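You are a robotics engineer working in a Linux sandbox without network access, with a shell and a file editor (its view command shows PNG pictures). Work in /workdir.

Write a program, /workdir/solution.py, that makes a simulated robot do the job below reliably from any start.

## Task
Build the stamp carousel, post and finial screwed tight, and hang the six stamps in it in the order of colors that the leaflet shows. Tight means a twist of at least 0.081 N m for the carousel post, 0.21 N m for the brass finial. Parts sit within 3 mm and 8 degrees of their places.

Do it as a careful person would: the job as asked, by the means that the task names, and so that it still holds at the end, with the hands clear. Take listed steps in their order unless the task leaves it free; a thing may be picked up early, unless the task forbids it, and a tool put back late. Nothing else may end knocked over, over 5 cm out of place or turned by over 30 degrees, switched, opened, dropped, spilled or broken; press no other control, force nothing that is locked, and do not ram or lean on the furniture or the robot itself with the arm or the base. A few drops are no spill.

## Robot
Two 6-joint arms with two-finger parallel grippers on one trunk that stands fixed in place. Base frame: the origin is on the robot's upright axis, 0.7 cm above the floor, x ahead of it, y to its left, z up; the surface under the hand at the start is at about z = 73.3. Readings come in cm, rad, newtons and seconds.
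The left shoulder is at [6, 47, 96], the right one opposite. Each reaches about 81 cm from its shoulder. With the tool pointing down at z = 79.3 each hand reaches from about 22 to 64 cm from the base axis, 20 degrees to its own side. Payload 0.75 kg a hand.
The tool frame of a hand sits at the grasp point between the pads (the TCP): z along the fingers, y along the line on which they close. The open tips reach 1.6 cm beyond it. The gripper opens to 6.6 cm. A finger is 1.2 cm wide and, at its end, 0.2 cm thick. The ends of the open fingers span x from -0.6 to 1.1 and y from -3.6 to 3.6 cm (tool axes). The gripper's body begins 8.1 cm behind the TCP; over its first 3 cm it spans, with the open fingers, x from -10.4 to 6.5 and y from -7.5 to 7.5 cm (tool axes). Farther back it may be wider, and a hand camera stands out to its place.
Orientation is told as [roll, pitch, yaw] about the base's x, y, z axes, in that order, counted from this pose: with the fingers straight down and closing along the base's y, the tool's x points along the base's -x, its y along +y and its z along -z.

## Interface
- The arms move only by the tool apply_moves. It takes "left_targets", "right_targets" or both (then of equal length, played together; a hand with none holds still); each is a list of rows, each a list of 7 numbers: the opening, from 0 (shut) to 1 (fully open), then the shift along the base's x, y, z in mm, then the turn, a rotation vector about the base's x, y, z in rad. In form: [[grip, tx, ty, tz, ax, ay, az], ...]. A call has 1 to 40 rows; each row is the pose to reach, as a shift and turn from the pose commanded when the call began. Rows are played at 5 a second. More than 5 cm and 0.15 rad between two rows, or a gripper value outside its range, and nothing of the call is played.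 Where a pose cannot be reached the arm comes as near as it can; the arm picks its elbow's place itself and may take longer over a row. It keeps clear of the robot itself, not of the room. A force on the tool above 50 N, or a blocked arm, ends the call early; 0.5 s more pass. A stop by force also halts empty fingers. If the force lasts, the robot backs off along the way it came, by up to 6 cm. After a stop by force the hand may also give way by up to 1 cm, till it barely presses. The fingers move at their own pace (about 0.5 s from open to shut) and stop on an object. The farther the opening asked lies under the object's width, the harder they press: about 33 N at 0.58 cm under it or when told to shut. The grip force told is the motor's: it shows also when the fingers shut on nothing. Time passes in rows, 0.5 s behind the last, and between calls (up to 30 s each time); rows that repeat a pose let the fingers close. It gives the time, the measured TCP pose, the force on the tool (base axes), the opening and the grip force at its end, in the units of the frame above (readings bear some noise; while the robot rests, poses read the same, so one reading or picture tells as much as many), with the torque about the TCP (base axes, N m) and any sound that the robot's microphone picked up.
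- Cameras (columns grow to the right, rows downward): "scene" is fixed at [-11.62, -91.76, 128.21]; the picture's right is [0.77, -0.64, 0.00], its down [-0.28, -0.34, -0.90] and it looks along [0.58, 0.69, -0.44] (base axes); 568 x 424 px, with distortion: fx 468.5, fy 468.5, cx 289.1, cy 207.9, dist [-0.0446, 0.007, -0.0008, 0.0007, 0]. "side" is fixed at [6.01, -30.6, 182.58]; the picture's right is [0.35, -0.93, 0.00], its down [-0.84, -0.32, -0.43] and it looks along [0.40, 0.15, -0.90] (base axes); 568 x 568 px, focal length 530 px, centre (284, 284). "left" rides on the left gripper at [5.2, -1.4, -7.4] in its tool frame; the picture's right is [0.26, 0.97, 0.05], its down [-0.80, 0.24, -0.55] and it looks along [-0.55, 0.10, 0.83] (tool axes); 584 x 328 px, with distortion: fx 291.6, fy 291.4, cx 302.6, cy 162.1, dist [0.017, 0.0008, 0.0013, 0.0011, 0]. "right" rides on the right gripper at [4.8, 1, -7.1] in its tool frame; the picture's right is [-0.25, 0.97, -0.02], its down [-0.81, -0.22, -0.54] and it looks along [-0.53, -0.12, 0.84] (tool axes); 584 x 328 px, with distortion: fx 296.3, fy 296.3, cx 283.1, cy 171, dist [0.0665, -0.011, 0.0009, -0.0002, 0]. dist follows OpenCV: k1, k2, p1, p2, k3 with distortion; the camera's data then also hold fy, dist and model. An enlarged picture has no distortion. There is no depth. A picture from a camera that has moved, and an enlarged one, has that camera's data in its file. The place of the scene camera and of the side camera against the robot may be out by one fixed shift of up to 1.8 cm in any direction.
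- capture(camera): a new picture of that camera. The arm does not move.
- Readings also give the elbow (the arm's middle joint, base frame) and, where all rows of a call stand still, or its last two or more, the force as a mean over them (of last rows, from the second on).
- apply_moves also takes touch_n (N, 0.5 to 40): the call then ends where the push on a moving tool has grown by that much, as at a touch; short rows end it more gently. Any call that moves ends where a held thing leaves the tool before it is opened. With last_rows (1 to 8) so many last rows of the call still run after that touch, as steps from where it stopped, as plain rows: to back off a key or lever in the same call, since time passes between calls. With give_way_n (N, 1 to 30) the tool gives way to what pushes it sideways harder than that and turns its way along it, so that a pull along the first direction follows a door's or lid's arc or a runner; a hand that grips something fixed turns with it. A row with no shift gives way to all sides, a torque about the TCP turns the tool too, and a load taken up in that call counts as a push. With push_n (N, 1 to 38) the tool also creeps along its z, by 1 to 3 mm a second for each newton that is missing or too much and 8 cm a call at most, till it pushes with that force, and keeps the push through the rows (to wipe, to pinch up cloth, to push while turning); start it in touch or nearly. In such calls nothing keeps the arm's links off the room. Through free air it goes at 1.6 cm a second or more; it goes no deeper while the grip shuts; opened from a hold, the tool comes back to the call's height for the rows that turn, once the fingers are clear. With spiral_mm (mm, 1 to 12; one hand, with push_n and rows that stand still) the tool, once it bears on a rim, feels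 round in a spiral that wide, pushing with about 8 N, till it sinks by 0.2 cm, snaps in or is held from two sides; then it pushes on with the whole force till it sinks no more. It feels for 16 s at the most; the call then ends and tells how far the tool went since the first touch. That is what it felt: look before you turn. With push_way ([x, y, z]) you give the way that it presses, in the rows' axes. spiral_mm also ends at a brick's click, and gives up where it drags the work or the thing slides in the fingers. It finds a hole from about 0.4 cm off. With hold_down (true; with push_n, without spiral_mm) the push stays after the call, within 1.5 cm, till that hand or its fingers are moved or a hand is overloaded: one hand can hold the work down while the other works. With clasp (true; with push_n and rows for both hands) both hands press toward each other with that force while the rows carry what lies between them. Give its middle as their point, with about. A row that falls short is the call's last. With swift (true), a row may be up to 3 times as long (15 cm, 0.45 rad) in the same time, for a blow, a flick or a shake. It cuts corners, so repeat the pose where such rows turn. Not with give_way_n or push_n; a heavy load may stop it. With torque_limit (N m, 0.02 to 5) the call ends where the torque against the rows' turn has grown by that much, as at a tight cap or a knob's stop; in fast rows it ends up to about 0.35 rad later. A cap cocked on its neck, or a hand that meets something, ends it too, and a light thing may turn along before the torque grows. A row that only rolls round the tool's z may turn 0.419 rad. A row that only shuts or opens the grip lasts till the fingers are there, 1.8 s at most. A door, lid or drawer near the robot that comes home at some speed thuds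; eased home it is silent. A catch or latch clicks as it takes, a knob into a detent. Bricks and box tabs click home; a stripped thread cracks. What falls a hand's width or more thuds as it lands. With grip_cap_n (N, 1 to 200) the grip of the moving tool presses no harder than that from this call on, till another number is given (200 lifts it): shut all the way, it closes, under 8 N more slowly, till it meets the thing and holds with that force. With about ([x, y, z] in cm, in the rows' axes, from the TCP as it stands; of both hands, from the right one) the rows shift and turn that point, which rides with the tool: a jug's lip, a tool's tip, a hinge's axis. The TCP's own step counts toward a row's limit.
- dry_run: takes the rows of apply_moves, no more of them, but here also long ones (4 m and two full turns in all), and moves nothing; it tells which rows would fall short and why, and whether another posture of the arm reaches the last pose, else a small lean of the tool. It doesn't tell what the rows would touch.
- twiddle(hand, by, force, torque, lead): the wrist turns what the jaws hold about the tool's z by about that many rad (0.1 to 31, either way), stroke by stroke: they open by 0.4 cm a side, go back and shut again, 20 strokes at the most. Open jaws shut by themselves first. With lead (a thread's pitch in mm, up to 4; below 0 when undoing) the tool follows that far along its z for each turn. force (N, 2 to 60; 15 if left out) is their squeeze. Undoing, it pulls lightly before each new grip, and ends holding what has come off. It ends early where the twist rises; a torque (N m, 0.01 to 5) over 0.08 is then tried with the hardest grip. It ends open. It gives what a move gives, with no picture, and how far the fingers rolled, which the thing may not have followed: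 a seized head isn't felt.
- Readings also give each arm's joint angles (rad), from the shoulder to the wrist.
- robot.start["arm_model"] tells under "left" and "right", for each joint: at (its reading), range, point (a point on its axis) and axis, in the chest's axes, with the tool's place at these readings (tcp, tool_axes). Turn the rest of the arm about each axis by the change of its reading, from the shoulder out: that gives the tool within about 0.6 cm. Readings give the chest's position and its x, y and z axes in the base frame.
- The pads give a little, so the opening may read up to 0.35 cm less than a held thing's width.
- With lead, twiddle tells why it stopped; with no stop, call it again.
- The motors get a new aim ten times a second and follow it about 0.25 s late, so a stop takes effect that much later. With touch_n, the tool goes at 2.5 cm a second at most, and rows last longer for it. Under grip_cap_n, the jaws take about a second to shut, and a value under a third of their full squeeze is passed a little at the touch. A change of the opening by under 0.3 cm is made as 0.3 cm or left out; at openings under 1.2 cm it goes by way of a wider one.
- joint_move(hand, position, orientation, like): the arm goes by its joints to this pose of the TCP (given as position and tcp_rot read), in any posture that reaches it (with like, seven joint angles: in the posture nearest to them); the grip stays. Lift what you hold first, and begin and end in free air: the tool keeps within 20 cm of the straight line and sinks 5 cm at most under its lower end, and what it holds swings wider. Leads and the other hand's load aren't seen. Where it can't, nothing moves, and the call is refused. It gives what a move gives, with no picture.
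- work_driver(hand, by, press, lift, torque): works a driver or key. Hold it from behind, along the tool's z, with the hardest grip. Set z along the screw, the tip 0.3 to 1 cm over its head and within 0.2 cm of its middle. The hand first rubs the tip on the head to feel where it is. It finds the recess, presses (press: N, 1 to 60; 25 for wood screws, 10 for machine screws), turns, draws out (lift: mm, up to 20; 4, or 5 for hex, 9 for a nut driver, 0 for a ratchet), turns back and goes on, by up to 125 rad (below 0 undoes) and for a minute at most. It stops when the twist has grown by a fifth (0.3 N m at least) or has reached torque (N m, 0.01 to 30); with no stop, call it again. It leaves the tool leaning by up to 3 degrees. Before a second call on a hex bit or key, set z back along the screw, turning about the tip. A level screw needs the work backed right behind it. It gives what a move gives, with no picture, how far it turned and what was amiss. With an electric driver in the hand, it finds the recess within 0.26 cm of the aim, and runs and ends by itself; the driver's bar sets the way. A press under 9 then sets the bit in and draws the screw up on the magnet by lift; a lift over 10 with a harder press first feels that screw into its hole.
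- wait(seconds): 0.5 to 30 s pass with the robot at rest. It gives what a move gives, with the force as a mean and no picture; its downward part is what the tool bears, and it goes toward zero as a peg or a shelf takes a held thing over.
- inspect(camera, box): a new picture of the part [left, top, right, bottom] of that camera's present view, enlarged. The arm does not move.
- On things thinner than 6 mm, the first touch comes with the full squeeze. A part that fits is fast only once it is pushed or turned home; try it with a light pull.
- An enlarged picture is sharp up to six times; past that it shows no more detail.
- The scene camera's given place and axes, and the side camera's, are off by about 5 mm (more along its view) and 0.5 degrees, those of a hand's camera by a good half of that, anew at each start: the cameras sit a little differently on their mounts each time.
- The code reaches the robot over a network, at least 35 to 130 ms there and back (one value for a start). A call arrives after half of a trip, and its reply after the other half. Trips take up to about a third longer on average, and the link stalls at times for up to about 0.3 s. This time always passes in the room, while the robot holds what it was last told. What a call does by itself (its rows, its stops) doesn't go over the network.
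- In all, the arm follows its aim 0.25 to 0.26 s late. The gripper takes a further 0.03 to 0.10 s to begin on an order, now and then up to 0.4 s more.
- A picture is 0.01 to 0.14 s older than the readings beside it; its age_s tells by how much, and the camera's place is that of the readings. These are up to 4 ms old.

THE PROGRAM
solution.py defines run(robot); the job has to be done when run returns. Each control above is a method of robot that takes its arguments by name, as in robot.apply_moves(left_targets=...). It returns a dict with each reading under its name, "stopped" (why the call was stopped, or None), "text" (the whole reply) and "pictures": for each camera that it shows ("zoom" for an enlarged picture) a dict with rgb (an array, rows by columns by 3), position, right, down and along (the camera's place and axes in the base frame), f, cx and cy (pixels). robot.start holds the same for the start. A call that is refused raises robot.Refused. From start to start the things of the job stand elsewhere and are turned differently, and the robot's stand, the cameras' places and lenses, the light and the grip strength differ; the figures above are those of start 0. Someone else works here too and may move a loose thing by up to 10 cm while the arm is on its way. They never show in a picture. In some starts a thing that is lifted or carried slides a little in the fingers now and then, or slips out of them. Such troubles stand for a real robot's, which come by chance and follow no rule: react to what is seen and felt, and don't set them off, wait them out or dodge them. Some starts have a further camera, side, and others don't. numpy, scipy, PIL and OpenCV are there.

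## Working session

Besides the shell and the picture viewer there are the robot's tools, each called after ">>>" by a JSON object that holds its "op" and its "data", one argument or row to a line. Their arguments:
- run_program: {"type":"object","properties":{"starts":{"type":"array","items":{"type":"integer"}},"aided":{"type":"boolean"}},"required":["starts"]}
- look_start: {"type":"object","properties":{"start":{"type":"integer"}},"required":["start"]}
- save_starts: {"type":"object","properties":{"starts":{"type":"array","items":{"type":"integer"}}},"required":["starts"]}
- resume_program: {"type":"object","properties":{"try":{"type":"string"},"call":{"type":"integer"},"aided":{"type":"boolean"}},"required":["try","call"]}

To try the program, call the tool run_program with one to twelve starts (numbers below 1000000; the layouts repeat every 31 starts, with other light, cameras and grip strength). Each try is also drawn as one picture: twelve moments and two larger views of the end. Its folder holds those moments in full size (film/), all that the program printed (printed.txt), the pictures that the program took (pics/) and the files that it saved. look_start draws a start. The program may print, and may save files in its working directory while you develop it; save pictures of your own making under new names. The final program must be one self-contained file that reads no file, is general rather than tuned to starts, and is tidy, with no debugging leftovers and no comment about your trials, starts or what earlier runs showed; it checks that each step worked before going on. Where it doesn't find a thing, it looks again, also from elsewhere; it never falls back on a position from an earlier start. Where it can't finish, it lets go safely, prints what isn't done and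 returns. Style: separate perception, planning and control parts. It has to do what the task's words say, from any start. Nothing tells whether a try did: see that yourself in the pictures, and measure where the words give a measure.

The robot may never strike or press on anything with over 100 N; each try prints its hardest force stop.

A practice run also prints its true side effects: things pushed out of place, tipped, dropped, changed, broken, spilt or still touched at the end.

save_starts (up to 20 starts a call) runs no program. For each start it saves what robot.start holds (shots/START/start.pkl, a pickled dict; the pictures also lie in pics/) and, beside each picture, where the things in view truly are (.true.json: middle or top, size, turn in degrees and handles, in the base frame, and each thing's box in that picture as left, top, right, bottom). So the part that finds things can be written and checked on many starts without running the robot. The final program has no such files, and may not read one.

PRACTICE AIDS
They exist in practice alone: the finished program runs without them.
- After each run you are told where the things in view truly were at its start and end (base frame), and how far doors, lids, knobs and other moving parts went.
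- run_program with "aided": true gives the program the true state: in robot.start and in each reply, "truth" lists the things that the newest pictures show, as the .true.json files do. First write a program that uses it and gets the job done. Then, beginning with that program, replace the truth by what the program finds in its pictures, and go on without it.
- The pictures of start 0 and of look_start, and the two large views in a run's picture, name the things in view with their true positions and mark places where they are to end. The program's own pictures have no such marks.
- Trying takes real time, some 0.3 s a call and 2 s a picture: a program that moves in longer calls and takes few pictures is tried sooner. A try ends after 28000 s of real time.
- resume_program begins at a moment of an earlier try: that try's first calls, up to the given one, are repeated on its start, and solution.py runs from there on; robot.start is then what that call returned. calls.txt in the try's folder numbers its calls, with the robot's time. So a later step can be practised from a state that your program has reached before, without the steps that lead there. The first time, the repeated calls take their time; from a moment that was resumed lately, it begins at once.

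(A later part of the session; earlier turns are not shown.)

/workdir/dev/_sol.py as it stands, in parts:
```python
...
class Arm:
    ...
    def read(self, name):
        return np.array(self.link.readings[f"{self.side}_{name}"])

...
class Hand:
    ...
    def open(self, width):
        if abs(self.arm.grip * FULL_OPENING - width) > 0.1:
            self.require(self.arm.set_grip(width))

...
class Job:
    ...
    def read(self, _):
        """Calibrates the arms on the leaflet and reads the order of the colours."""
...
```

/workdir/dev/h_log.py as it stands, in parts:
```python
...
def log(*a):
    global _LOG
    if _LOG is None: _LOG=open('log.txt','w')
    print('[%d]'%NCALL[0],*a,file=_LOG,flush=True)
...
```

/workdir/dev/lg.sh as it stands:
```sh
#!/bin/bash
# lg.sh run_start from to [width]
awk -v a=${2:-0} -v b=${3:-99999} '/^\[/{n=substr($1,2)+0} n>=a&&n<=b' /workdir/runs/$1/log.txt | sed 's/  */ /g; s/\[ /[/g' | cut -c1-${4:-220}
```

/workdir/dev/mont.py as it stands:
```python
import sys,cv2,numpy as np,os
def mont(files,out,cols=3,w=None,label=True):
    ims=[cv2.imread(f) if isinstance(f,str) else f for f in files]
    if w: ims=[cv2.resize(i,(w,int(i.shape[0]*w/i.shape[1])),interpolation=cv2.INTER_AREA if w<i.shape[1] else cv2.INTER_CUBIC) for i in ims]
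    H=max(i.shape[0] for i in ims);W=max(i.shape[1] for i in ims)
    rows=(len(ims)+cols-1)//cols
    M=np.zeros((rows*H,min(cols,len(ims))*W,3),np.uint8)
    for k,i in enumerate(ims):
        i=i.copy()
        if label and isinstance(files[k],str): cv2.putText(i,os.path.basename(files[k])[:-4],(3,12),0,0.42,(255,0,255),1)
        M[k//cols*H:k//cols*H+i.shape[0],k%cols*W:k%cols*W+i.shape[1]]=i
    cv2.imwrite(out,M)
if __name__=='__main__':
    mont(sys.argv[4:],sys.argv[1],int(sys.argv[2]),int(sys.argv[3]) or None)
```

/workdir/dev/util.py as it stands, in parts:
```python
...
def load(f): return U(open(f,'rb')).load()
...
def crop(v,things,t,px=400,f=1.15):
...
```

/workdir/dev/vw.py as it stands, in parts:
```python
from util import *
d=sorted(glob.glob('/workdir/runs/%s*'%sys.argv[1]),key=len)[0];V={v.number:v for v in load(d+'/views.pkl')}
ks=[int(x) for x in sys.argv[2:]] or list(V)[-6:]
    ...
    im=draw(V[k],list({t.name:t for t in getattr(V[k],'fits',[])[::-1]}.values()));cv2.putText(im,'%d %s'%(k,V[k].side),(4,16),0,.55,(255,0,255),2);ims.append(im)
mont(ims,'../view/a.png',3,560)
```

```bash
cd /workdir/dev && cat src/15_shapes.py | sed -n 60,175p; cat > t21.py <<'E'
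from util import *
ims=[]
for r in sorted(glob.glob('/workdir/runs/035_start*')):
    if not os.path.isdir(r): continue
    V=load(r+'/views.pkl');n=0
    for v in V:
        F=[t for t in getattr(v,'fits',[]) if t.name=='finial']
        if F and (n<2 or v.number==591 or ('14' in r[-2:] and n<7)) :
            n+=1
            im=crop(v,[F[0]],F[0],260,1.3);cv2.putText(im,'%s %d'%(r[-7:],v.number),(4,16),0,.5,(255,0,255),1);ims.append(im)
mont(ims,'../view/a.png',6,260)
E
OMP_NUM_THREADS=1 python3 t21.py
```

```text
def lathe(*profile):
    return loft(circle(72 if max(radius for radius, _ in profile) > 3 else 36), profile)


def slab(length, width, low, high):
    return loft(np.array([(1, 1), (-1, 1), (-1, -1), (1, -1)]) * [length / 2, width / 2], [(1, low), (1, high)])


class Shape:
    """A part at its usual size, about its z axis with its underside at z = 0. `faint` pieces show few edges."""

    def __init__(self, *plain, faint=()):
        lofts, edges = [*plain, *faint], []
        for rings in lofts:
            onward = np.roll(rings, -1, axis=1)
            walls = unit(np.cross((onward - rings)[:-1], np.diff(rings, axis=0)))
            cap = np.tile(UP, (1, rings.shape[1], 1))
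            faces = np.vstack([-cap, walls, cap])
            edges += [np.stack([rings, onward, faces[:-1], faces[1:]], axis=2),
                      np.stack([rings[:-1], rings[1:], np.roll(walls, 1, axis=1), walls], axis=2)]
        self.starts, self.ends, *self.faces = np.vstack([own.reshape(-1, 4, 3) for own in edges]).swapaxes(0, 1)
        self.plain = np.arange(len(self.starts)) < sum(own[..., 0, 0].size for own in edges[:2 * len(plain)])
        self.sharp = np.sum(self.faces[0] * self.faces[1], axis=1) < 0.5
        coarse = [rings[:, ::3 if rings.shape[1] > 4 else 1] for rings in lofts if len(rings) > 1]
        self.solid = Solid([rings.reshape(-1, 3) for rings in coarse])
        self.height = self.starts[:, 2].max()
        self.radius = norm(self.starts[:, :2]).max()
        dense = np.vstack([self.starts + share * (self.ends - self.starts) for share in np.linspace(0, 1, 16)])
        self.skin = dense[np.unique(np.round(dense / 0.7), axis=0, return_index=True)[1]]

    def edges_seen(self, eye):
        """The starts and ends of the edges that face the eye, and which of them are on the outline."""
        one, other = (np.sum((eye - self.starts) * faces, axis=1) > 0 for faces in self.faces)
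        seen = (one != other) | (one & self.sharp)
        return self.starts[seen], self.ends[seen], ((one != other) & self.plain)[seen]


BOARD_THICKNESS = 0.6
SEAT_RADIUS, DISC_RADIUS, PLATE_TOP, HUB_TOP = 5.2, 6.8, 0.4, 1.6
BOSS_TOP, POST_SHOULDER, KNOB_UNDERSIDE, KNOB_MIDDLE = 2.3, 10.5, 4.3, 5.4


def disc_outline():
    half = [(SEAT_RADIUS + 0.76 * np.cos(a), 0.76 * np.sin(a)) for a in np.radians([167, 141, 115, 89, 52])]
    half += [(6.2, 0.6)] + [DISC_RADIUS * heading(a)[:2] for a in np.radians([8, 14, 20, 27])]
    sector = np.vstack([np.array(half[::-1]) * [1, -1], half])
    return np.vstack([sector @ rotation(UP * k * np.pi / 3)[:2, :2].T for k in range(6)])


KNOB = lathe((1.1, KNOB_UNDERSIDE), (1.25, 4.6), (1.25, 5.75), (0.97, 6.4), (0.48, 6.7))
SHAPES = {
    "foot": Shape(lathe((6.25, 0), (6.2, 0.75), (5.0, 1.3), (1.5, 1.6)), lathe((1.38, 1.6), (1.2, BOSS_TOP)),
                  lathe((0.4, BOSS_TOP), (0.4, 2.9), (0.29, 3.1))),
    "post": Shape(lathe((0.9, 0), (0.9, POST_SHOULDER - 0.08), (0.82, POST_SHOULDER)),
                  lathe((0.4, POST_SHOULDER), (0.4, 12.6), (0.29, 12.8)), lathe((0.42, 0))),
    "disc": Shape(loft(disc_outline(), [(1, 0), (1, PLATE_TOP)]), lathe((1.3, PLATE_TOP), (1.3, HUB_TOP)),
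                  lathe((0.43, HUB_TOP)), lathe((0.43, 0))),
    "finial": Shape(lathe((0.9, 0), (0.9, 0.3)), lathe((1.38, 0.3), (1.38, 1.45), (1.12, 1.75), (0.2, 2.0)),
                    lathe((0.42, 0))),
    "stamp": Shape(slab(4.36, 1.96, 0.32, 1.68), lathe((0.5, 2.2), (0.5, KNOB_UNDERSIDE)), KNOB,
                   faint=[slab(4.2, 1.8, 0, 0.3), slab(3.9, 2.0, 0.45, 1.55), lathe((0.8, 1.7), (0.5, 2.2))]),
    "knob": Shape(KNOB),
    "leaflet": Shape(loft([(-15, 0), (-5.3, -16.7), (15, 0)], [(1, z) for z in np.linspace(0, 42, 22)])),
}


class Thing:
    """A shape with a name, a size and a pose."""

    def __init__(self, name, scale=1.0, pose=None):
        self.name, self.scale, self.pose = name, scale, pose
        self.kind = "stamp" if name in COLOURS else name
        self.shape = SHAPES[self.kind]

    def __str__(self):
        return f"the {self.name} stamp" if self.kind == "stamp" else f"the {self.name}"

    def at(self, pose):
        return Thing(self.name, self.scale, pose)

    def points(self, own):
        return place(self.pose, np.asarray(own) * self.scale)

    def own(self, points):
        return place(inverse(self.pose), points) / self.scale

    def level(self, height):
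        """The point of its axis at this height of the shape."""
        return self.points(UP * height)

    @property
    def middle(self):
        return self.level(self.shape.height / 2)

    @property
    def skin(self):
        return self.points(self.shape.skin)

    @property
    def reach(self):
        return self.scale * np.hypot(self.shape.radius, self.shape.height / 2)

    def hides(self, eye, points, margin):
        return self.shape.solid.hides(self.own(eye), self.own(points), margin)

    def depth_in(self, other):
        axis = np.linspace(self.level(0), self.level(self.shape.height), 13)
        return -other.shape.solid.distance(other.own(np.vstack([self.skin, axis]))).min()

    def overlaps(self, other):
        return max(self.depth_in(other), other.depth_in(self)) > 0.55
```

View /workdir/view/a.png

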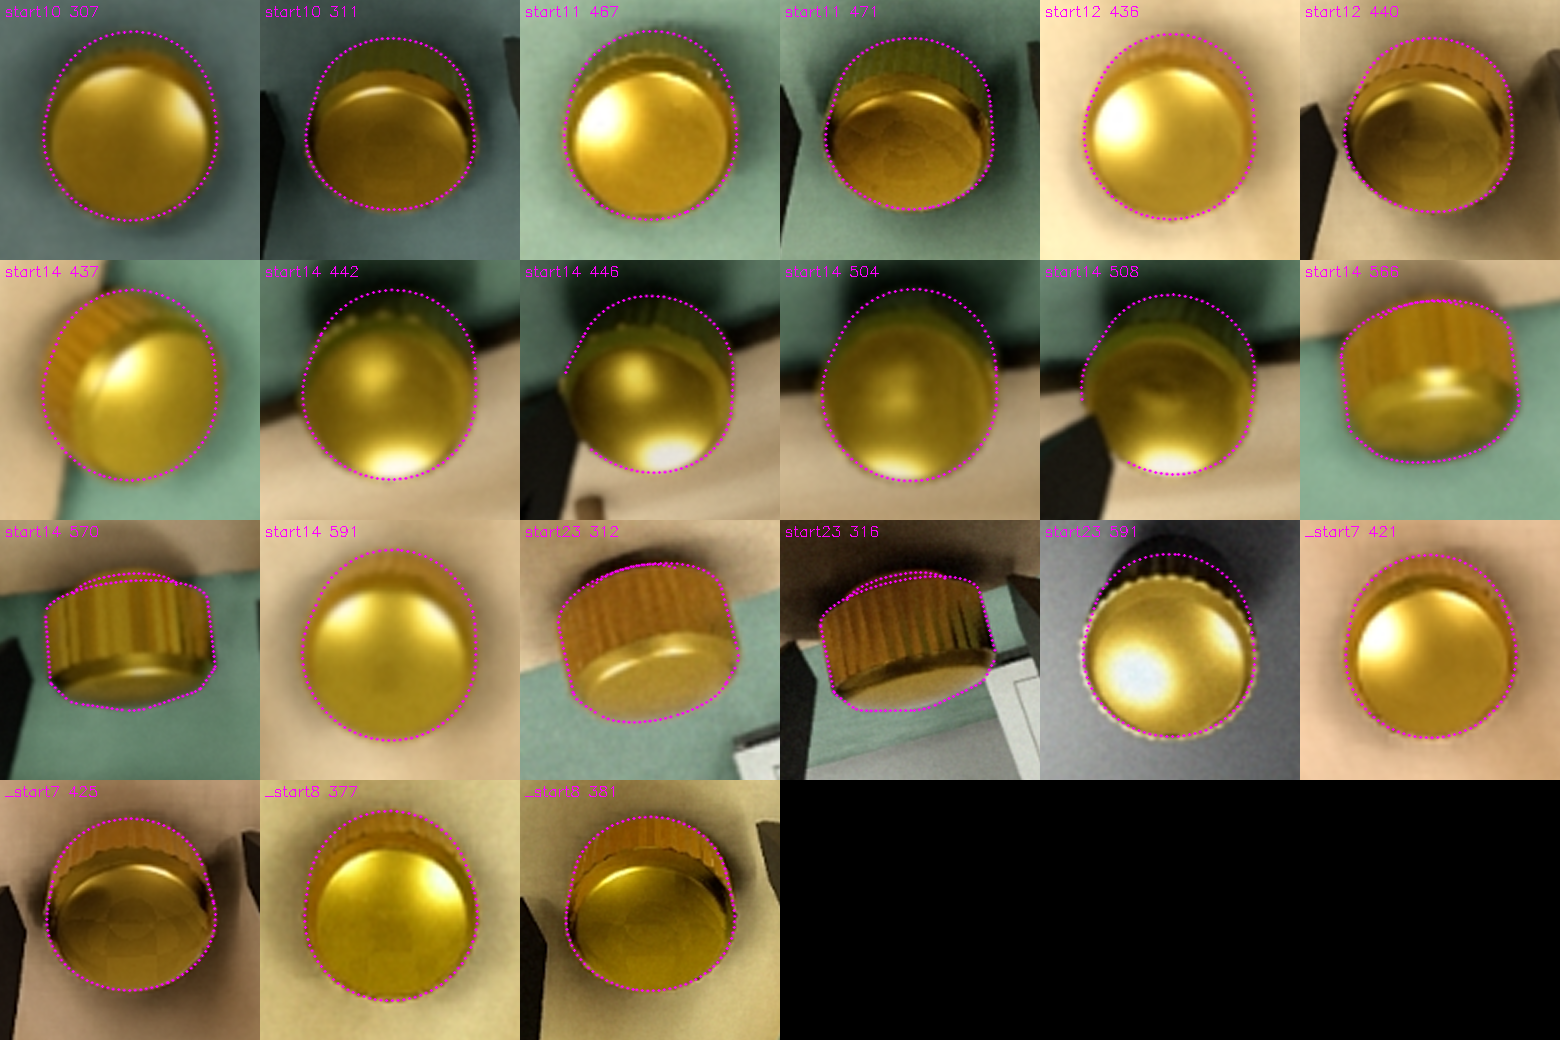

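```bash
cd /workdir/dev && ./lg.sh 035_start14 300 345 165 | grep -v "go \|fit q0.[0-4]" | head -40; echo ....; ./lg.sh 035_start14 432 452 165 | awk '!/fit q/ || (++c[$1]<=1)' ; echo ....;  ./lg.sh 035_start14 500 513 165 | awk '!/fit q/ || (++c[$1]<=1)'; echo ....; grep "HOP\|TROUBLE\|STEP" ../runs/035_start14/log.txt
```

```text
[300] settle True 2 [0.5 -0.7 -0.5]
[301] shut -0.06 right p[50.93 -51.83 76.7 ] lean[-0.35 0.01] F[-14.7 1.7 3.7] M[-0.09 -0.09 0.05] w2.68 g33
[302] move err [-0.6 0.1 -2.7] right p[50.87 -51.82 81.43] lean[-0.36 0.02] F[-2.7 0.4 -9.5] M[-0.04 -0.38 0.01] w2.68 g32
[304] fit q0.80 s0.5 disc p[50.4 -51.74 79.2 ] lean[0.39 -0.05] yaw58 s1.055 d [-0.2 0.6 0.2] vsT [-1 0 -1] Tyaw -122 tilt 0
[304] fit q0.50 s0.5 disc p[50.41 -51.74 79.2 ] lean[0.34 -0.03] yaw47 s1.055 d [0. 0. -0.] vsT [-1 0 -1] Tyaw -122 tilt 0
[304] fit q0.51 s0.5 disc p[50.41 -51.74 79.21] lean[0.47 0. ] yaw80 s1.055 d [0. 0.1 0. ] vsT [-1 0 0] Tyaw -122 tilt 0
[304] in hand [0.45 0.06 0.96] [0.1 0. -57.3] w 2.68
[306] move err [0.9 0.7 -0.1] right p[37.98 -6.52 93.01] lean[-0.22 -0.37] F[3. 3.4 4.9] M[-0.34 0.15 -0.01] w2.68 g33
[308] fit q0.72 s0.5 disc p[37.67 -6.89 90.79] lean[0.2 0.19] yaw120 s1.055 d [-0.1 -0.1 0.1] vsT [0 -2 0] Tyaw -60 tilt 0
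[308] in hand [0.46 0.07 0.95] [0.2 -0.1 -57.3] w 2.68
[309] move err [0.5 0.2 0.1] right p[37.95 -6.57 92.32] lean[-0.18 -0.4 ] F[3.1 4.3 4.9] M[-0.34 0.18 0.01] w2.68 g33
[309] settle True 0 [0.5 0.2 0.1]
[310] move err [1.7 1.7 10.5] right p[38.07 -6.41 92.06] lean[0.63 0.66] F[9.8 10.1 19.7] M[-0.44 0.39 -0.04] w2.70 g33
[311] move err [0.6 -0. 1.8] right p[38.15 -6.58 93.19] lean[0.23 -0.05] F[-1.3 -0.1 -6.4] M[0.09 -0.04 0. ] w2.68 g33
[313] fit q0.72 s0.5 disc p[37.76 -7.15 91.03] lean[4.45 7.14] yaw120 s1.055 d [-0.5 -0.7 0.7] vsT [-1 -1 0] Tyaw -60 tilt 8
[313] in hand [0.48 0.07 0.88] [-8.4 -0.6 -56.7] w 2.68
[314] move err [-0. 0.5 -1.6] right p[38.03 -6.64 92.15] lean[4.53 6.9 ] F[14.8 17.8 0.5] M[-0.34 0.22 0.05] w2.68 g33
[315] settle True 1 [0.2 -0.3 -0.7]
[316] move err [1.6 1.6 11.2] right p[38.2 -6.53 92.13] lean[5.19 7.9 ] F[6.3 7.1 19.6] M[-0.44 0.44 0.04] w2.68 g33
[317] move err [-0.1 -0.6 -1.7] right p[37.93 -6.58 92.84] lean[4.62 6.86] F[-0.4 -1.9 -9.6] M[0.35 -0.19 -0.01] w2.68 g33
[319] fit q0.65 s0.5 disc p[37.65 -6.91 90.63] lean[1.45 2.35] yaw119 s1.055 d [-0.2 -0.2 0.2] vsT [0 -2 0] Tyaw -61 tilt 3
[319] in hand [0.49 0.08 0.87] [-10.9 -0.7 -56.3] w 2.68
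[320] move err [-0.6 0.2 -0.8] right p[37.86 -6.53 92.23] lean[5.61 8.9 ] F[12.3 16.7 -0.7] M[-0.35 0.2 -0.01] w2.68 g33
[327] settle True 7 [-0.1 0.3 1. ]
[328] move err [2. 2.8 9.9] right p[38.12 -6.27 92. ] lean[6.74 10.31] F[6.7 9.1 17.4] M[-0.43 0.31 0.04] w2.68 g33
[329] move err [-1.3 0.2 -2.6] right p[37.6 -6.52 92.75] lean[5.7 8.85] F[0.2 -1.6 -10. ] M[0.34 -0.17 -0.05] w2.68 g33
[331] fit q0.72 s0.4 disc p[37.26 -6.99 90.62] lean[6.06 9.76] yaw118 s1.055 d [-0.2 -0.8 0.7] vsT [-1 -1 -1] Tyaw -62 tilt 11
[331] in hand [0.47 0.05 0.81] [-21.5 -1. -53.1] w 2.68
[332] move err [-0.5 -0. -1.5] right p[37.56 -6.69 92.14] lean[11.5 18.05] F[11.5 15.1 -1.9] M[-0.35 0.19 0.05] w2.68 g34
[332] settle True 0 [-0.5 -0. -1.5]
[333] move err [1.9 2.2 10.7] right p[37.79 -6.47 92.06] lean[12.36 19.26] F[4.5 5.7 16.5] M[-0.47 0.32 0.09] w2.68 g33
[334] move err [-0.1 -0.3 -1.6] right p[37.49 -6.89 92.83] lean[11.53 18.03] F[-0.4 0.8 -9.4] M[0.25 -0.07 0.01] w2.68 g33
[336] fit q0.71 s0.4 disc p[37.36 -7.05 90.64] lean[0.96 2.2 ] yaw116 s1.055 d [-0.2 -0. 0.1] vsT [0 -2 0] Tyaw -64 tilt 2
[336] in hand [0.47 0.07 0.8 ] [-23.5 -0.7 -52.2] w 2.68
[337] move err [-0.1 -0.6 -0.9] right p[37.49 -6.96 92.19] lean[12.44 19.94] F[12.1 15.3 -2.6] M[-0.37 0.21 0.04] w2.68 g33
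[338] settle True 1 [-0.4 -0.1 -1. ]
[339] move err [1.5 0.3 2.7] right p[37.66 -6.88 91.25] lean[12.43 20.13] F[3.7 3.1 11.9] M[-0.47 0.44 0.04] w2.68 g33
[340] move err [2.9 5. 26.1] right p[37.94 -6.37 91.37] lean[13.75 22.29] F[-0.1 -0.5 29.6] M[-0.6 0.48 0.16] w2.68 g33
[340] TROUBLE the disc does not come to rest on the post's shoulder
[343] move err [-0.6 -1.4 -1.6] right p[37.88 -6.5 92.71] lean[13.61 22.07] F[-0.4 0.5 -8.8] M[-0.14 0.05 0.02] w2.68 g33
....
[432] move err [-0.1 0.1 0.6] right p[37.75 -6.76 96.04] lean[0.74 1.18] F[-1.2 -1.4 -9.3] M[0.24 -0.29 0.02] w4.28 g0
[433] STEP screw the finial tight cpu 35
[433] HOP finial right tilt 0 cost 0.6 [37.59 -6.78 90.01] True
[435] go right [0.56 0.37 1.92 -0. 0.85 0.04] [1.5 -0.4 2.3]
[437] fit q0.65 s1.0 finial p[39.05 -26.28 73.97] lean[0. 0.] yaw0 s1.055 d [0.7 0.8 -1.2] vsT [0 -2 -2] Tyaw 173 tilt 32
[437] TROUBLE the finial leans otherwise than it seemed to
[439] go right [-0.09 -0.39 2.03 0. 1.4 -0. ] [-0.5 -1. -0.7]
[439] HOP finial right tilt 0 cost 3.2 [37.59 -6.78 90.01] True
[440] go right [0.86 0.68 1.54 -0.45 1.36 2.64] [-0.6 0.1 0.8]
[442] fit q0.63 s1.0 finial p[39.2 -26.9 74.23] lean[-5.8 31.76] yaw2 s1.055 d [0.3 -1.5 0.9] vsT [1 -2 -1] Tyaw 173 tilt 32
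[443] move err [-0.1 1. 0.4] right p[38.69 -24.17 78.4 ] lean[5.57 -31.72] F[2.1 4.6 5. ] M[-0.26 0.18 -0.19] w4.28 g0
[444] reply apply_moves {} {'the right wrist leant on something, up to 29 N': ''}
[444] move err [7.1 11. 16.2] right p[39.72 -24.84 77.5 ] lean[7.45 -30.17] F[6.7 10.2 15.9] M[-0.32 0.25 -0.22] w4.28 g0
[445] reply wait {'seconds': 0.5} {'the right wrist leant on something, up to 29 N': ''}
[446] fit q0.62 s1.9 finial p[39.22 -26.81 74.28] lean[-5.86 31.87] yaw1 s1.055 d [0.1 1. 0.5] vsT [1 -1 0] Tyaw 173 tilt 32
[447] reply apply_moves {} {'the right wrist leant on something, up to 43 N': '', 'hardest press of base, trunk or arm so far': '42 N'}
[448] reply apply_moves {} {'stopped': 'stopped in row 3 (right hand): the arm was blocked (hand on something outside); the commanded pose is now the measured one', 
[448] settle False 2 [7.3 4.9 15.4]
[449] reply apply_moves {'grip_cap_n': 200} {'the right wrist leant on something, up to 7 N': '', 'hardest press of base, trunk or arm so far': '57 N'}
[449] TROUBLE the fingers missed the finial
[450] reply wait {'seconds': 0.5} {'the right wrist leant on something, up to 6 N': '', 'hardest press of base, trunk or arm so far': '57 N'}
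[451] reply wait {'seconds': 0.5} {'the right wrist leant on something, up to 6 N': '', 'hardest press of base, trunk or arm so far': '57 N'}
[452] reply apply_moves {} {'the right wrist leant on something, up to 6 N': '', 'hardest press of base, trunk or arm so far': '57 N'}
....
[500] reply apply_moves {} {'hardest press of base, trunk or arm so far': '57 N'}
[500] go right [-0.09 -0.39 2.03 0. 1.4 -0. ] [0.9 -1.2 1.3]
[500] accept 1 disc [0.62 0.61 0.04 0.03]
[500] accept 5 stamp [0.58 0.58 0.57 0.56 0.53 0.52 0.52 0.5 0.45]
[500] accept 1 finial [0.61 0.55 0.39 0.26]
[500] accept 1 stamp [0.58 0.58 0.57 0.56 0.53 0.52 0.52 0.5 0.45]
[500] accept 0 finial [0.61 0.55 0.39 0.26]
[500] SURVEY missing [] table 73.9 s 1.0548199155251932 
 leaflet p[72.75 16.26 86.76] lean[1.77 -57.27] yaw2 s1.000 None 
 foot p[37.51 -6.95 73.9 ] lean[-0. -0.] yaw-15 s1.055 vsT [0 -2 0] Tyaw 138 tilt 0 
 post p[37.51 -6.95 76.24] lean[-0. -0.] yaw-127 s1.055 vsT [0 -2 -2] Tyaw -146 tilt 0 
 disc p[37.51 -6.95 87.52] lean[-0. -0.] yaw36 s1.055 vsT [-1 -2 1] Tyaw -144 tilt 0 
 black p[44.81 11.87 73.72] lean[0. 0.] yaw2 s1.055 vsT [0 -1 -1] Tyaw 3 tilt 0 
 yellow p[31.27 36.15 73.63] lean[0. 0.] yaw74 s1.055 vsT [1 1 -2] Tyaw 75 tilt 0 
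 green p[52.36 38.6 74.05] lean[0. 0.] yaw14 s1.055 vsT [2 -1 -4] Tyaw 14 tilt 0 
 red p[53.85 10.16 73.71] lean[0. 0.] yaw-7 s1.055 vsT [-1 -1 -2] Tyaw 173 tilt 0 
 blue p[31.49 24.89 73.77] lean[0. 0.] yaw97 s1.055 vsT [0 1 -1] Tyaw -82 tilt 0 
 white p[59.65 30.7 73.91] lean[0. 0.] yaw59 s1.055 vsT [3 -1 -6] Tyaw -116 tilt 0 
 finial p[40.32 -26.99 74.32] lean[-3.58 32.41] yaw-2 s1.055 vsT [0 -2 0] Tyaw 173 tilt 36
[500] HOP finial right tilt 0 cost 4.3 [37.51 -6.95 89.95] True
[501] reply apply_moves {} {'hardest press of base, trunk or arm so far': '57 N'}
[502] reply apply_moves {} {'hardest press of base, trunk or arm so far': '57 N'}
[502] go right [0.83 0.71 1.49 -0.45 1.39 2.39] [-1.7 -1.8 1.4]
[503] reply wait {'seconds': 0.5} {'hardest press of base, trunk or arm so far': '57 N'}
[504] fit q0.65 s1.0 finial p[40.46 -26.98 74.19] lean[-5.18 32.41] yaw-1 s1.055 d [1.1 0.1 -1.2] vsT [1 -2 -1] Tyaw 173 tilt 36
[505] reply apply_moves {} {'hardest press of base, trunk or arm so far': '57 N'}
[505] move err [-0. 1.5 1.7] right p[40.04 -24.14 78.46] lean[5.36 -32.42] F[3.3 5. 4.4] M[-0.25 0.18 -0.16] w4.40 g0
[506] reply apply_moves {} {'the right wrist leant on something, up to 31 N': '', 'hardest press of base, trunk or arm so far': '57 N'}
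[506] move err [9.6 11.7 19.3] right p[41.27 -24.82 77.76] lean[7.48 -30.52] F[9. 11.1 16.2] M[-0.38 0.15 -0.1 ] w4.40 g0
[507] reply wait {'seconds': 0.5} {'the right wrist leant on something, up to 31 N': '', 'hardest press of base, trunk or arm so far': '57 N'}
[508] fit q0.65 s1.9 finial p[40.49 -26.91 74.28] lean[-6.85 32.79] yaw1 s1.055 d [-0. 0.7 0.7] vsT [1 -1 -1] Tyaw 173 tilt 36
[509] reply apply_moves {} {'the right wrist leant on something, up to 48 N': '', 'hardest press of base, trunk or arm so far': '57 N'}
[510] reply apply_moves {} {'stopped': 'stopped in row 2 (right hand): the arm was blocked (hand on something outside); the commanded pose is now the measured one', 
[510] settle False 2 [12. 8.2 19.6]
[511] reply apply_moves {'grip_cap_n': 200} {'hardest press of base, trunk or arm so far': '57 N'}
[511] TROUBLE the fingers missed the finial
[512] reply wait {'seconds': 0.5} {'hardest press of base, trunk or arm so far': '57 N'}
[513] reply wait {'seconds': 0.5} {'hardest press of base, trunk or arm so far': '57 N'}
....
[1] STEP read the leaflet cpu 0
[70] STEP get the foot into reach cpu 7
[140] STEP screw the post tight cpu 20
[140] HOP post right tilt 0 cost 0.5 [37.56 -6.95 77.21] True
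[290] STEP put the disc on cpu 21
[290] HOP disc right tilt 0 cost 0.6 [37.61 -6.96 87.37] True
[340] TROUBLE the disc does not come to rest on the post's shoulder
[401] HOP disc right tilt 0 cost 0.5 [37.45 -6.99 87.38] True
[433] STEP screw the finial tight cpu 35
[433] HOP finial right tilt 0 cost 0.6 [37.59 -6.78 90.01] True
[437] TROUBLE the finial leans otherwise than it seemed to
[439] HOP finial right tilt 0 cost 3.2 [37.59 -6.78 90.01] True
[449] TROUBLE the fingers missed the finial
[500] HOP finial right tilt 0 cost 4.3 [37.51 -6.95 89.95] True
[511] TROUBLE the fingers missed the finial
[562] HOP finial right tilt 45 cost 4.5 [ 41.2  -33.    74.43] False
[588] HOP finial right tilt 0 cost 0.6 [37.57 -6.97 89.88] True
[842] STEP hang the green stamp cpu 110
[842] HOP green left tilt 33 cost 3.6 [42.73 -5.16 83.43] True
[881] STEP hang the yellow stamp cpu 112
[881] HOP black left tilt 11 cost 0.7 [40.   10.2  73.83] False
[903] HOP black left tilt 11 cost 0.7 [40.   10.2  73.83] False
[925] HOP black left tilt 11 cost 0.8 [40.   10.2  73.83] False
[953] HOP black left tilt 0 cost 0.8 [40.   10.2  73.83] False
[979] HOP black left tilt 0 cost 0.8 [40.   10.2  73.83] False
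[1002] HOP black left tilt 0 cost 0.9 [40.   10.2  73.83] False
[1026] TROUBLE no good grip on the yellow stamp was found
[1075] HOP black left tilt 0 cost 0.9 [40.   10.2  73.83] False
[1098] HOP black left tilt 11 cost 1.0 [40.   10.2  73.83] False
[1120] HOP black left tilt 11 cost 1.1 [40.   10.2  73.83] False
[1145] HOP black left tilt 0 cost 1.2 [48.4  24.6  74.43] False
[1170] HOP yellow left tilt 11 cost 5.7 [40.   11.4  73.83] False
[1193] HOP yellow right tilt 33 cost 2.4 [ 42.12 -10.5   83.34] True
[1232] STEP hang the red stamp cpu 161
[1232] HOP red left tilt 11 cost 7.0 [40.   10.2  73.83] False
[1255] HOP red right tilt 45 cost 3.7 [ 37.21 -12.89  83.31] True
[1291] STEP hang the black stamp cpu 164
[1291] HOP black left tilt 33 cost 1.7 [32.62 -9.33 83.26] True
[1331] STEP hang the white stamp cpu 166
[1331] HOP white left tilt 11 cost 1.3 [33.29 -3.78 83.64] True
[1367] STEP hang the blue stamp cpu 168
[1367] HOP blue left tilt 11 cost 1.2 [38.29 -1.61 83.58] True
```

```bash
cd /workdir/dev && cat src/44_transfers.py
```

```text
# ======================================================================================
# Planning: grasps, places to put things down, and the carousel's site
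# ======================================================================================

Grip = collections.namedtuple("Grip", "height depth width most_tilt swing")
GRIPS = {"foot": Grip(2.8, 0.5, 0.8, 0, 0.0), "post": Grip(7.3, 0.5, 1.8, 135, 0.3),
         "disc": Grip(1.2, 0.6, 2.6, 45, 0.3), "finial": Grip(0.95, 0.65, 2.76, 135, 0.06),
         "stamp": Grip(KNOB_MIDDLE, 0.75, 2.5, 135, 0.3)}
TIPS, PAD_MIDDLE, FINGER_ROOM, HOVER = 1.6, 0.38, 1.5, 6.0

Screw = collections.namedtuple("Screw", "first_tips tips off_axis turns grip_force tight")
SCREWS = {"post": Screw(8.5, 6.5, 0.0, 4.25, 22, 0.081), "finial": Screw(0.3, 0.3, 0.12, 5.4, 15, 0.21)}


def opening_for(thing, tight=False):
    return GRIPS[thing.kind].width * thing.scale + FINGER_ROOM * (0.65 if tight else 1)


def slipped(thing, tool):
    """Poses into which a thing may have slid or swung between the fingers."""
    swing = tool[:3, 1] * (tool[:3, 1] @ turn_onto(thing.pose[:3, 2], UP))
    shares = np.linspace(0, 1, 1 + int(norm(swing) / 0.2))[1:]
    return ([shifted(thing.pose, -down * UP) for down in (0.35, 0.7)]
            + [turned(thing.pose, share * swing, thing.level(GRIPS[thing.kind].height)) for share in shares])


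def stud_grasps(foot, way):
    """Tool poses in the foot's frame, just over the boss, with one finger behind the stud and one ahead on a way."""
    depth, across, poses = GRIPS["foot"].depth, azimuth(way @ foot.pose[:3, :3]) + np.pi / 2, []
    for tilt, skew in itertools.product(np.radians(np.arange(-56, 57, 8)), (0.0, -0.35, 0.35)):
        height = BOSS_TOP * foot.scale + 0.2 + depth * (np.cos(tilt) + abs(np.sin(tilt)))
        poses += yawed(make_pose(height * UP, tool_axes(across + skew, tilt))
                       @ inverse(make_pose([PAD_MIDDLE, 0, TIPS - depth])), 2)
    return np.array(poses)


def grasps_of(thing, shallow=False):
    """Tool poses in the thing's frame: the fingers close across its axis and are tilted against it by any angle."""
    grip, poses = GRIPS[thing.kind], []
    depth = 0.4 if shallow else grip.depth
    for tilt in np.radians(np.arange(-grip.most_tilt, grip.most_tilt + 1, 11.25)):
        height = grip.height * thing.scale + max(0, depth * np.cos(tilt) + 0.45 * abs(np.sin(tilt)) - grip.depth)
        pad = [PAD_MIDDLE, 0, TIPS - depth]
        if tilt == 0 and thing.kind in SCREWS:
            height, pad = SCREWS[thing.kind].first_tips * thing.scale, [SCREWS[thing.kind].off_axis, 0, TIPS]
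        poses += yawed(make_pose(height * UP, tool_axes(0, tilt)) @ inverse(make_pose(pad)), 48 if shallow else 24)
    return np.array(poses)


def backed(pose, distance):
    """A tool pose drawn back along the fingers."""
    return pose @ make_pose(-distance * UP)


def pointing_down(kinematics, point, roll):
    """The pose of the tool that points straight down at a point with the wrist rolled by this much."""
    posture = kinematics.solve(make_pose(point, tool_axes(0)))
    return kinematics.forward(np.r_[posture[:5], roll * kinematics.mirror])


def effort(kinematics, postures):
    """How awkward postures are; infinite where they are no good."""
    slack = kinematics.slack(postures)
    return np.where(slack > 0, 0.15 / (abs(slack) + 0.08) + 0.3 * postures[..., 3] ** 2 + 0.04 * postures[..., 5] ** 2,
                    np.inf)


def poor_view(arm, grasps):
    """The cost of grasps in which the camera sees a thing end on, so that its top hides the rest."""
    return 4 * np.maximum(0, 0.4 - np.arccos(grasps[:, 2, :3] @ unit(arm.mount[:3, 3])))


def bad_record(arm, tools):
    """The cost of tool poses like those that the present step has tried before."""
    return sum(1.5 * (norm((tools - tried)[:, :3, 3]) < 3) * (norm(rotation_vector(inverse(tried) @ tools)) < 0.5)
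               for tried in arm.tried)


class Berth:
    """A pose of a thing, and what it costs each arm to take it there or to bring it there with each grasp.

    The thing comes and goes by `shifts`. Costs are hopeful until they have been checked against the obstacles.
    """

    def __init__(self, transfer, pose, shifts, fee=0.0):
        self.transfer, self.pose = transfer, pose
        self.floor = min(transfer.thing.at(pose).skin[:, 2].min(), transfer.scene.table + 0.7)
        tools = pose @ transfer.grasps
        ways = np.array([tools, backed(tools, HOVER / 2), backed(tools, HOVER)]
                        + [make_pose(shift) @ tools for shift in shifts])
        self.postures = np.array([arm.kinematics.solve(ways) for arm in transfer.arms])
        lowest = (tools[:, 2, :3] @ hand_solid(transfer.opening).corners.T).min(axis=1) + tools[:, 2, 3]
        self.costs = np.array([effort(arm.kinematics, own).max(axis=0) + poor_view(arm, transfer.grasps)
                               + bad_record(arm, tools) for arm, own in zip(transfer.arms, self.postures)])
        self.costs += np.where(lowest > self.floor + (-0.15 if transfer.tight else 0.1),
                               fee + 1.5 * (1 + tools[:, 2, 2]) + 3 * np.maximum(0, self.floor + 0.1 - lowest), np.inf)
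        self.checked = np.zeros(self.costs.shape, bool)

    def check(self, choice):
        """Adds the cost of a tight squeeze for one arm and grasp. Returns whether that had been done before."""
        if self.checked[choice]:
            return True
        transfer, (arm, grasp) = self.transfer, choice
        kinematics, gaps = transfer.arms[arm].kinematics, []
        for posture in self.postures[arm, :, grasp]:
            apart = norm(transfer.carousel - place(kinematics.forward(posture), TIPS * UP)) > 3.0
            obstacles = np.vstack([transfer.loose, transfer.carousel[apart]])
            gaps.append(Planner(kinematics, obstacles, self.floor, transfer.opening).clearance(posture))
            if gaps[-1] < 0.3:
                break
        self.costs[choice] += 2 * max(0, 1.4 - min(gaps)) ** 2 if min(gaps) >= 0.3 else np.inf
        self.checked[choice] = True
        return False


Hop = collections.namedtuple("Hop", "cost name side grasp opening goal final")
NO_HOP = Hop(np.inf, None, None, None, None, None, False)


class Transfer:
    """Plans how a thing gets to a goal: with which arm and grasp, and whether it is put down for a new grip.

    A `tight` transfer makes do with a narrow opening and the very tips of the fingers.
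    """

    LIFT = [5 * UP]
    REGRASP_FEE = 2.0

    def __init__(self, scene, arms, thing, grasps=None, ignored=(), tight=False):
        self.scene, self.arms, self.thing, self.tight = scene, arms, thing, tight
        self.grasps = grasps_of(thing, tight) if grasps is None else grasps
        self.opening = round(opening_for(thing, tight), 1)
        self.loose = scene.obstacles(thing.name, *scene.mounted, *ignored)
        self.carousel = np.vstack([np.zeros((0, 3))]
                                  + [scene.things[name].skin for name in scene.mounted if name != thing.name])

    def first_hop(self, poses, shifts):
        """The first hop of the cheapest way to one of these poses; it may be one that takes another thing aside."""
        hop = self._cheapest(poses, shifts)
        neighbours = sorted(self.scene.others(self.thing.name, "leaflet", *self.scene.mounted),
                            key=lambda other: norm(other.middle - self.thing.middle))[:3]
        for blockers in [*itertools.combinations(neighbours, 1), *itertools.combinations(neighbours, 2)]:
            if hop.cost < np.inf:
                break
            freed = Transfer(self.scene, self.arms, self.thing, ignored=[other.name for other in blockers])
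            wanted = freed._cheapest(poses, shifts)
            if wanted.cost < np.inf:
                aside = Transfer(self.scene, self.arms, blockers[0])
                hand = place(self.thing.pose @ wanted.grasp, hand_solid(self.opening).corners)
                hop = aside._direct([Berth(aside, blockers[0].pose, self.LIFT)], aside._parks(aside._rest(), hand))
        if hop.cost == np.inf:
            hop = Transfer(self.scene, self.arms, self.thing, tight=True)._cheapest(poses, shifts)
        if hop.cost == np.inf:
            raise OutOfReach(f"there is no way to take {self.thing} to its place")
        return hop

    def best_grasp(self, shifts):
        """The hop for taking hold of the thing where it is."""
        hop = self._direct([], [Berth(self, self.thing.pose, shifts)])
        if hop.cost == np.inf:
            raise Trouble(f"there is no way to take hold of {self.thing}")
        return hop

    def parking_pose(self):
        """Where to put down the thing that is in the hand, well away from the carousel."""
        shunned = self.scene.things["foot"].points(lathe((14, 0))[0])
        rests = [np.eye(4)] + ([lying(self.thing)] if self.thing.kind != "disc" else [])
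        for finger_room, rest in itertools.product((0 * UP, 1.6 * UP), rests):
            hop = self._direct([], self._parks(shifted(rest, finger_room), shunned))
            if hop.cost < np.inf:
                return shifted(hop.goal, -finger_room)
        raise Trouble(f"there is no place to put {self.thing} down")

    def _rest(self):
        return lying(self.thing) if lean(self.thing.pose) > 1 else np.eye(4)

    def _cheapest(self, poses, shifts):
        straight = (self.grasps[:, 2, 2] < -0.999) | (self.thing.kind not in SCREWS)
        goals = [Berth(self, pose, shifts, np.where(straight, 0, np.inf)) for pose in poses]
        start = Berth(self, self.thing.pose, self.LIFT)
        hop = self._direct([start], goals)
        if hop.cost > self.REGRASP_FEE + 2:
            standing = self._parks(np.eye(4))
            hop = min(hop, self._by_way_of(start, standing, goals), key=lambda own: own.cost)
            if hop.cost == np.inf and lean(self.thing.pose) > 1:
                hop = min(self._direct([start], standing), self._by_way_of(start, self._parks(self._rest()), standing),
                          key=lambda own: own.cost)
        return hop._replace(final=any(hop.goal is pose for pose in poses))

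    def _parks(self, rest, shunned=np.zeros((0, 3))):
        """Berths on flat ground, well away from everything else."""
        scene, radius = self.scene, norm(self.thing.at(rest).skin[:, :2]).max()
        spots, rooms = scene.spots[scene.room > radius + 1.5], scene.room[scene.room > radius + 1.5]
        gaps = cKDTree(np.vstack([self.loose, self.carousel, shunned])[:, :2]).query(spots[:, :2])[0] - radius
        reaches = np.min([norm((spots - arm.kinematics.shoulder)[:, :2]) for arm in self.arms], axis=0)
        fees = (0.005 * (norm(spots - self.thing.middle) + norm(spots - scene.things["foot"].middle))
                + 0.1 * np.maximum(0, 7 - gaps) + 0.1 * np.maximum(0, 6 - rooms) + 0.1 * scene.peril(spots)
                + 0.02 * np.maximum(0, abs(reaches - 42) - 8) + np.where(gaps < 2, np.inf, 0))
        parks = []
        while len(parks) < 100 and np.isfinite(fees).any():
            best = fees.argmin()
            parks += [Berth(self, shifted(pose, spots[best]), self.LIFT, fees[best]) for pose in yawed(rest, 8)]
            fees[norm(spots - spots[best]) < 7] = np.inf
        return parks

    def _hop(self, cost, choice, berth):
        arm, grasp = choice
        return Hop(cost, self.thing.name, self.arms[arm].side, self.grasps[grasp], self.opening, berth.pose, False)

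    def _direct(self, starts, goals):
        while goals:
            costs = np.array([goal.costs for goal in goals]) + sum(start.costs for start in starts)
            number, *choice = np.unravel_index(costs.argmin(), costs.shape)
            if costs.min() == np.inf:
                break
            if all(berth.check(tuple(choice)) for berth in [*starts, goals[number]]):
                return self._hop(costs.min(), choice, goals[number])
        return NO_HOP

    def _by_way_of(self, start, parks, goals):
        while parks:
            middle, ends = np.array([park.costs for park in parks]), np.array([goal.costs for goal in goals])
            there, onward = middle + start.costs, middle + ends.min(axis=0)
            costs = there.min(axis=(1, 2)) + onward.min(axis=(1, 2)) + self.REGRASP_FEE
            best = costs.argmin()
            if costs[best] == np.inf:
                break
            first, second = (np.unravel_index(own[best].argmin(), start.costs.shape) for own in (there, onward))
            goal = min(goals, key=lambda berth, choice=second: berth.costs[choice])
            if start.check(first) and goal.check(second) and parks[best].check(first) and parks[best].check(second):
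                return self._hop(costs[best], first, parks[best])
        return NO_HOP


def building_site(scene, arms):
    """Where the foot is to stand: one arm must reach it from straight above, and the stamps must get to it.

    The foot is slid there, so the way has to be over bare table.
    """
    foot, here = scene.things["foot"], scene.things["foot"].level(0)
    radius = foot.shape.radius * foot.scale

    def nearest(point):
        return min((arm.kinematics for arm in arms), key=lambda own: norm(own.shoulder - point))

    builder = nearest(scene.things["post"].middle)
    hanger = nearest(np.mean([scene.things[name].middle for name in COLOURS], axis=0))
    bare = scene.room * (scene.spots[:, 2] < scene.table + BOARD_THICKNESS / 2)
    things, spots = cKDTree(scene.obstacles("foot")[:, :2]), cKDTree(scene.spots[:, :2])
    sites = np.vstack([here, scene.spots[bare > radius + 1.0]])
    tools = np.array([pointing_down(builder, site + (16.5 * foot.scale + HOVER + 0.5) * UP, 0.0) for site in sites])
    costs = (effort(builder, builder.solve(tools)) + 0.01 * norm(sites - here) + 0.8 * (norm(sites - here) > 0)
             + 0.02 * np.maximum(0, norm((sites - builder.shoulder)[:, :2]) - 47) ** 2
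             + 0.015 * np.maximum(0, norm((sites - hanger.shoulder)[:, :2]) - 56) ** 2
             + 0.04 * np.maximum(0, radius + 8 - things.query(sites[:, :2])[0]) ** 2
             + 0.1 * np.maximum(0, radius + 5 - bare[spots.query(sites[:, :2])[1]]) ** 2)
    for site in sites[np.argsort(costs)[:np.isfinite(costs).sum()]]:
        way = np.linspace(here, site, 20)[:, :2]
        room = np.minimum(bare[spots.query(way)[1]] + 0.5, things.query(way)[0] - 0.5)
        if room.min() >= min(radius + 0.5, room[0] - 0.3):
            return site
    raise Trouble("there is no free place for the carousel within reach")


def all_round(point):
    """Upright poses at a point, for a thing whose turn about its axis is free."""
    return [shifted(pose, point) for pose in yawed(np.eye(4), 12)]
```

```bash
cd /workdir/dev && cat > t22.py <<'E'
import re,glob,numpy as np,os
np.set_printoptions(precision=2,suppress=True,linewidth=200)
for d in sorted(glob.glob('/workdir/runs/03[045]_start*')):
    if not os.path.isdir(d): continue
    L=open(d+'/log.txt').read().split('\n');step='';ys={};n=0;side=''
    for l in L:
        if 'STEP' in l: step=l.split('STEP ')[1].split(' cpu')[0]
        if 'HOP' in l: side=l.split()[3]
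        m=re.search(r'in hand \[(.*?)\]',l)
        if m:
            ys.setdefault(side,[]).append(float(m.group(1).split()[1]));n+='disc' in step
    print(d[14:],'disc tries',n-1,{k:round(float(np.median(v)),2) for k,v in ys.items()})
E
python3 t22.py; sed -n 1,58p src/15_shapes.py; cat src/42_viewpoints.py; grep -n "def hand_solid" -A22 src/*.py | cut -d- -f3- | head -40
```

```text
030_start0 disc tries 22 {'right': 0.06, 'left': 0.0}
030_start1 disc tries 1 {'right': 0.01, 'left': 0.03}
030_start2 disc tries 1 {'right': -0.04, 'left': 0.0}
030_start3 disc tries 2 {'right': -0.01, 'left': 0.01}
030_start4 disc tries 6 {'right': -0.01, 'left': -0.04}
030_start6 disc tries 1 {'right': -0.03, 'left': -0.03}
034_start13 disc tries 1 {'right': 0.07, 'left': -0.02}
034_start14 disc tries 1 {'right': 0.05}
034_start17 disc tries 1 {'right': 0.04, 'left': -0.01}
034_start23 disc tries 6 {'right': -0.12, 'left': 0.01}
034_start30 disc tries 1 {'right': 0.04, 'left': -0.01}
034_start4 disc tries 1 {'right': -0.03, 'left': -0.01}
034_start5 disc tries 1 {'right': 0.01, 'left': 0.06}
034_start9 disc tries 1 {'right': 0.1, 'left': 0.15}
035_start10 disc tries 1 {'right': 0.01, 'left': 0.02}
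035_start11 disc tries 6 {'right': -0.07, 'left': 0.09}
035_start12 disc tries 1 {'right': -0.02, 'left': 0.12}
035_start14 disc tries 8 {'right': 0.05, 'left': -0.03}
035_start23 disc tries 1 {'right': -0.09, 'left': 0.04}
035_start7 disc tries 1 {'right': 0.03, 'left': 0.04}
035_start8 disc tries 1 {'right': -0.01, 'left': 0.05}
035_start9 disc tries -1 {'right': 0.16}
# ======================================================================================
# Geometry: the shapes of the parts and of the hand
# ======================================================================================

class Solid:
    """A union of convex pieces, each given by its corners."""

    def __init__(self, pieces):
        planes = [np.unique(ConvexHull(piece).equations.round(4), axis=0) for piece in pieces]
        self.corners = np.vstack(pieces)
        self.planes = np.vstack(planes)
        self.firsts = np.cumsum([0] + [len(own) for own in planes[:-1]])

    def _heights(self, points):
        return points @ self.planes[:, :3].T + self.planes[:, 3]

    def distance(self, points):
        """A lower bound of each point's distance from the solid; negative inside."""
        return np.maximum.reduceat(self._heights(points), self.firsts, axis=-1).min(axis=-1)

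    def hides(self, eye, points, margin):
        """Whether the solid, grown by the margin, lies between the eye and each point."""
        here, there = self._heights(points) - margin, self._heights(eye) - margin
        crossing = here / np.where(here == there, 1.0, here - there)
        enters = np.where(here > 0, np.where(there < 0, crossing, 2.0), 0.0)
        leaves = np.where((here <= 0) & (there > 0), crossing, 1.0)
        return (np.maximum.reduceat(enters, self.firsts, axis=-1)
                < np.minimum.reduceat(leaves, self.firsts, axis=-1)).any(axis=-1)


def box(xs, ys, zs):
    return np.array(list(itertools.product(xs, ys, zs)), float)


@functools.lru_cache(maxsize=None)
def hand_solid(opening):
    """The gripper in its tool frame."""
    sections = [(1.62, -0.15, 0.9, 0.0, 0.2), (-3.1, -2.2, 2.05, 0.5, 2.6),
                (-4.5, -2.85, 2.95, 0.65, 2.85), (-7.2, -2.1, 2.1, 0.8, 2.85)]
    fingers = [np.vstack([box((x0, x1), side * (opening / 2 + np.array([y0, y1])), [z])
                          for z, x0, x1, y0, y1 in run])
               for side in (-1, 1) for run in (sections[:2], sections[1:])]
    return Solid(fingers + [box((-1.9, 1.9), (-7.6, 7.6), (-9.7, -7.2)), box((-4, 2.5), (-3, 3), (-22, -8.4)),
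                            box((-10.8, -4), (-2.5, 2.5), (-13.8, -9.4))])


HAND_CAMERA = Solid([box((2, 6.7), (-2.6, 2.6), (-9.4, -6.8))])


def circle(count):
    angles = np.arange(count) * 2 * np.pi / count
    return np.column_stack([np.cos(angles), np.sin(angles)])


def loft(outline, profile):
    """Rings of points: an outline, scaled and raised by each (factor, height) of the profile."""
    return np.array([[(factor * x, factor * y, z) for x, y in outline] for factor, z in profile])

# ======================================================================================
# Planning: where to look from
# ======================================================================================

def polar_posture(arm, inward, radius, tilt):
    """A posture high over the table, swung `inward` degrees toward the other arm."""
    yaw = -OUTWARD[arm.side] * np.radians(inward)
    return arm.kinematics.solve(make_pose(arm.kinematics.shoulder + radius * heading(yaw) + 8 * UP,
                                          tool_axes(yaw, tilt)))


def rest_posture(arm):
    return polar_posture(arm, -5, 26, 0.1)


def survey_postures(arm, attempt):
    """Postures from which the camera sees the arm's side of the table; other ones for each attempt."""
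    swing, pull = ((0, 0), (11, -4), (-9, -7))[attempt % 3]
    return ([polar_posture(arm, inward + swing, 30 - pull, -0.2) for inward in (-2, 26, 54)]
            + [polar_posture(arm, inward + swing, 46 + pull, -0.25) for inward in (60, 40, 20, 0)])


def leaflet_postures(arm, spot, count, attempt=0):
    """Postures, as unlike each other as can be, from which the camera looks at a spot; in a short order."""
    dice = np.random.default_rng(attempt)
    eyes = dice.uniform([22, -8, 100], [44, 35, 120], (2000, 3)) * [1, OUTWARD[arm.side], 1]
    along = unit(spot + dice.uniform(-4, 4, eyes.shape) - eyes)
    right = unit(np.cross(UP, along))
    cameras = np.tile(np.eye(4), (len(eyes), 1, 1))
    cameras[:, :3, 3] = eyes
    cameras[:, :3, :3] = (np.dstack([right, np.cross(along, right), along])
                          @ axis_turns(2, dice.uniform(-1.6, 1.6, len(eyes))) @ rotation([-0.12, 0, 0]))
    tools = cameras @ inverse(arm.mount)
    postures = arm.kinematics.solve(tools)
    lowest = (tools[:, 2, :3] @ hand_solid(FULL_OPENING).corners.T).min(axis=1) + tools[:, 2, 3]
    postures = postures[(arm.kinematics.slack(postures) > 0.05) & (postures[:, 4] > 0.3)
                        & (lowest > arm.kinematics.shoulder[2]) & (tools[:, 0, 3] < min(spot[0] - 14, 50))]
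    chosen = [rest_posture(arm)]
    for _ in range(count):
        gaps = norm((postures[:, None] - np.array(chosen)) * [2, 1, 1, 1, 1, 1]).min(axis=1)
        chosen.append(postures[gaps.argmax()])
    for k in range(1, count):
        chosen[k:] = sorted(chosen[k:], key=lambda posture, last=chosen[k - 1]: norm(posture - last))
    return chosen[1:]


src/15_shapes.py:36:def hand_solid(opening):
    """The gripper in its tool frame."""
    sections = [(1.62, -0.15, 0.9, 0.0, 0.2), (-3.1, -2.2, 2.05, 0.5, 2.6),
                (-4.5, -2.85, 2.95, 0.65, 2.85), (-7.2, -2.1, 2.1, 0.8, 2.85)]
    fingers = [np.vstack([box((x0, x1), side * (opening / 2 + np.array([y0, y1])), [z])
                          for z, x0, x1, y0, y1 in run])
               for side in (-1, 1) for run in (sections[:2], sections[1:])]
    return Solid(fingers + [box((-1.9, 1.9), (-7.6, 7.6), (-9.7, -7.2)), box((-4, 2.5), (-3, 3), (-22, -8.4)),
                            box((-10.8, -4), (-2.5, 2.5), (-13.8, -9.4))])


HAND_CAMERA = Solid([box((2, 6.7), (-2.6, 2.6), (-9.4, -6.8))])


def circle(count):
    angles = np.arange(count) * 2 * np.pi / count
    return np.column_stack([np.cos(angles), np.sin(angles)])


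def loft(outline, profile):
    """Rings of points: an outline, scaled and raised by each (factor, height) of the profile."""
    return np.array([[(factor * x, factor * y, z) for x, y in outline] for factor, z in profile])
```

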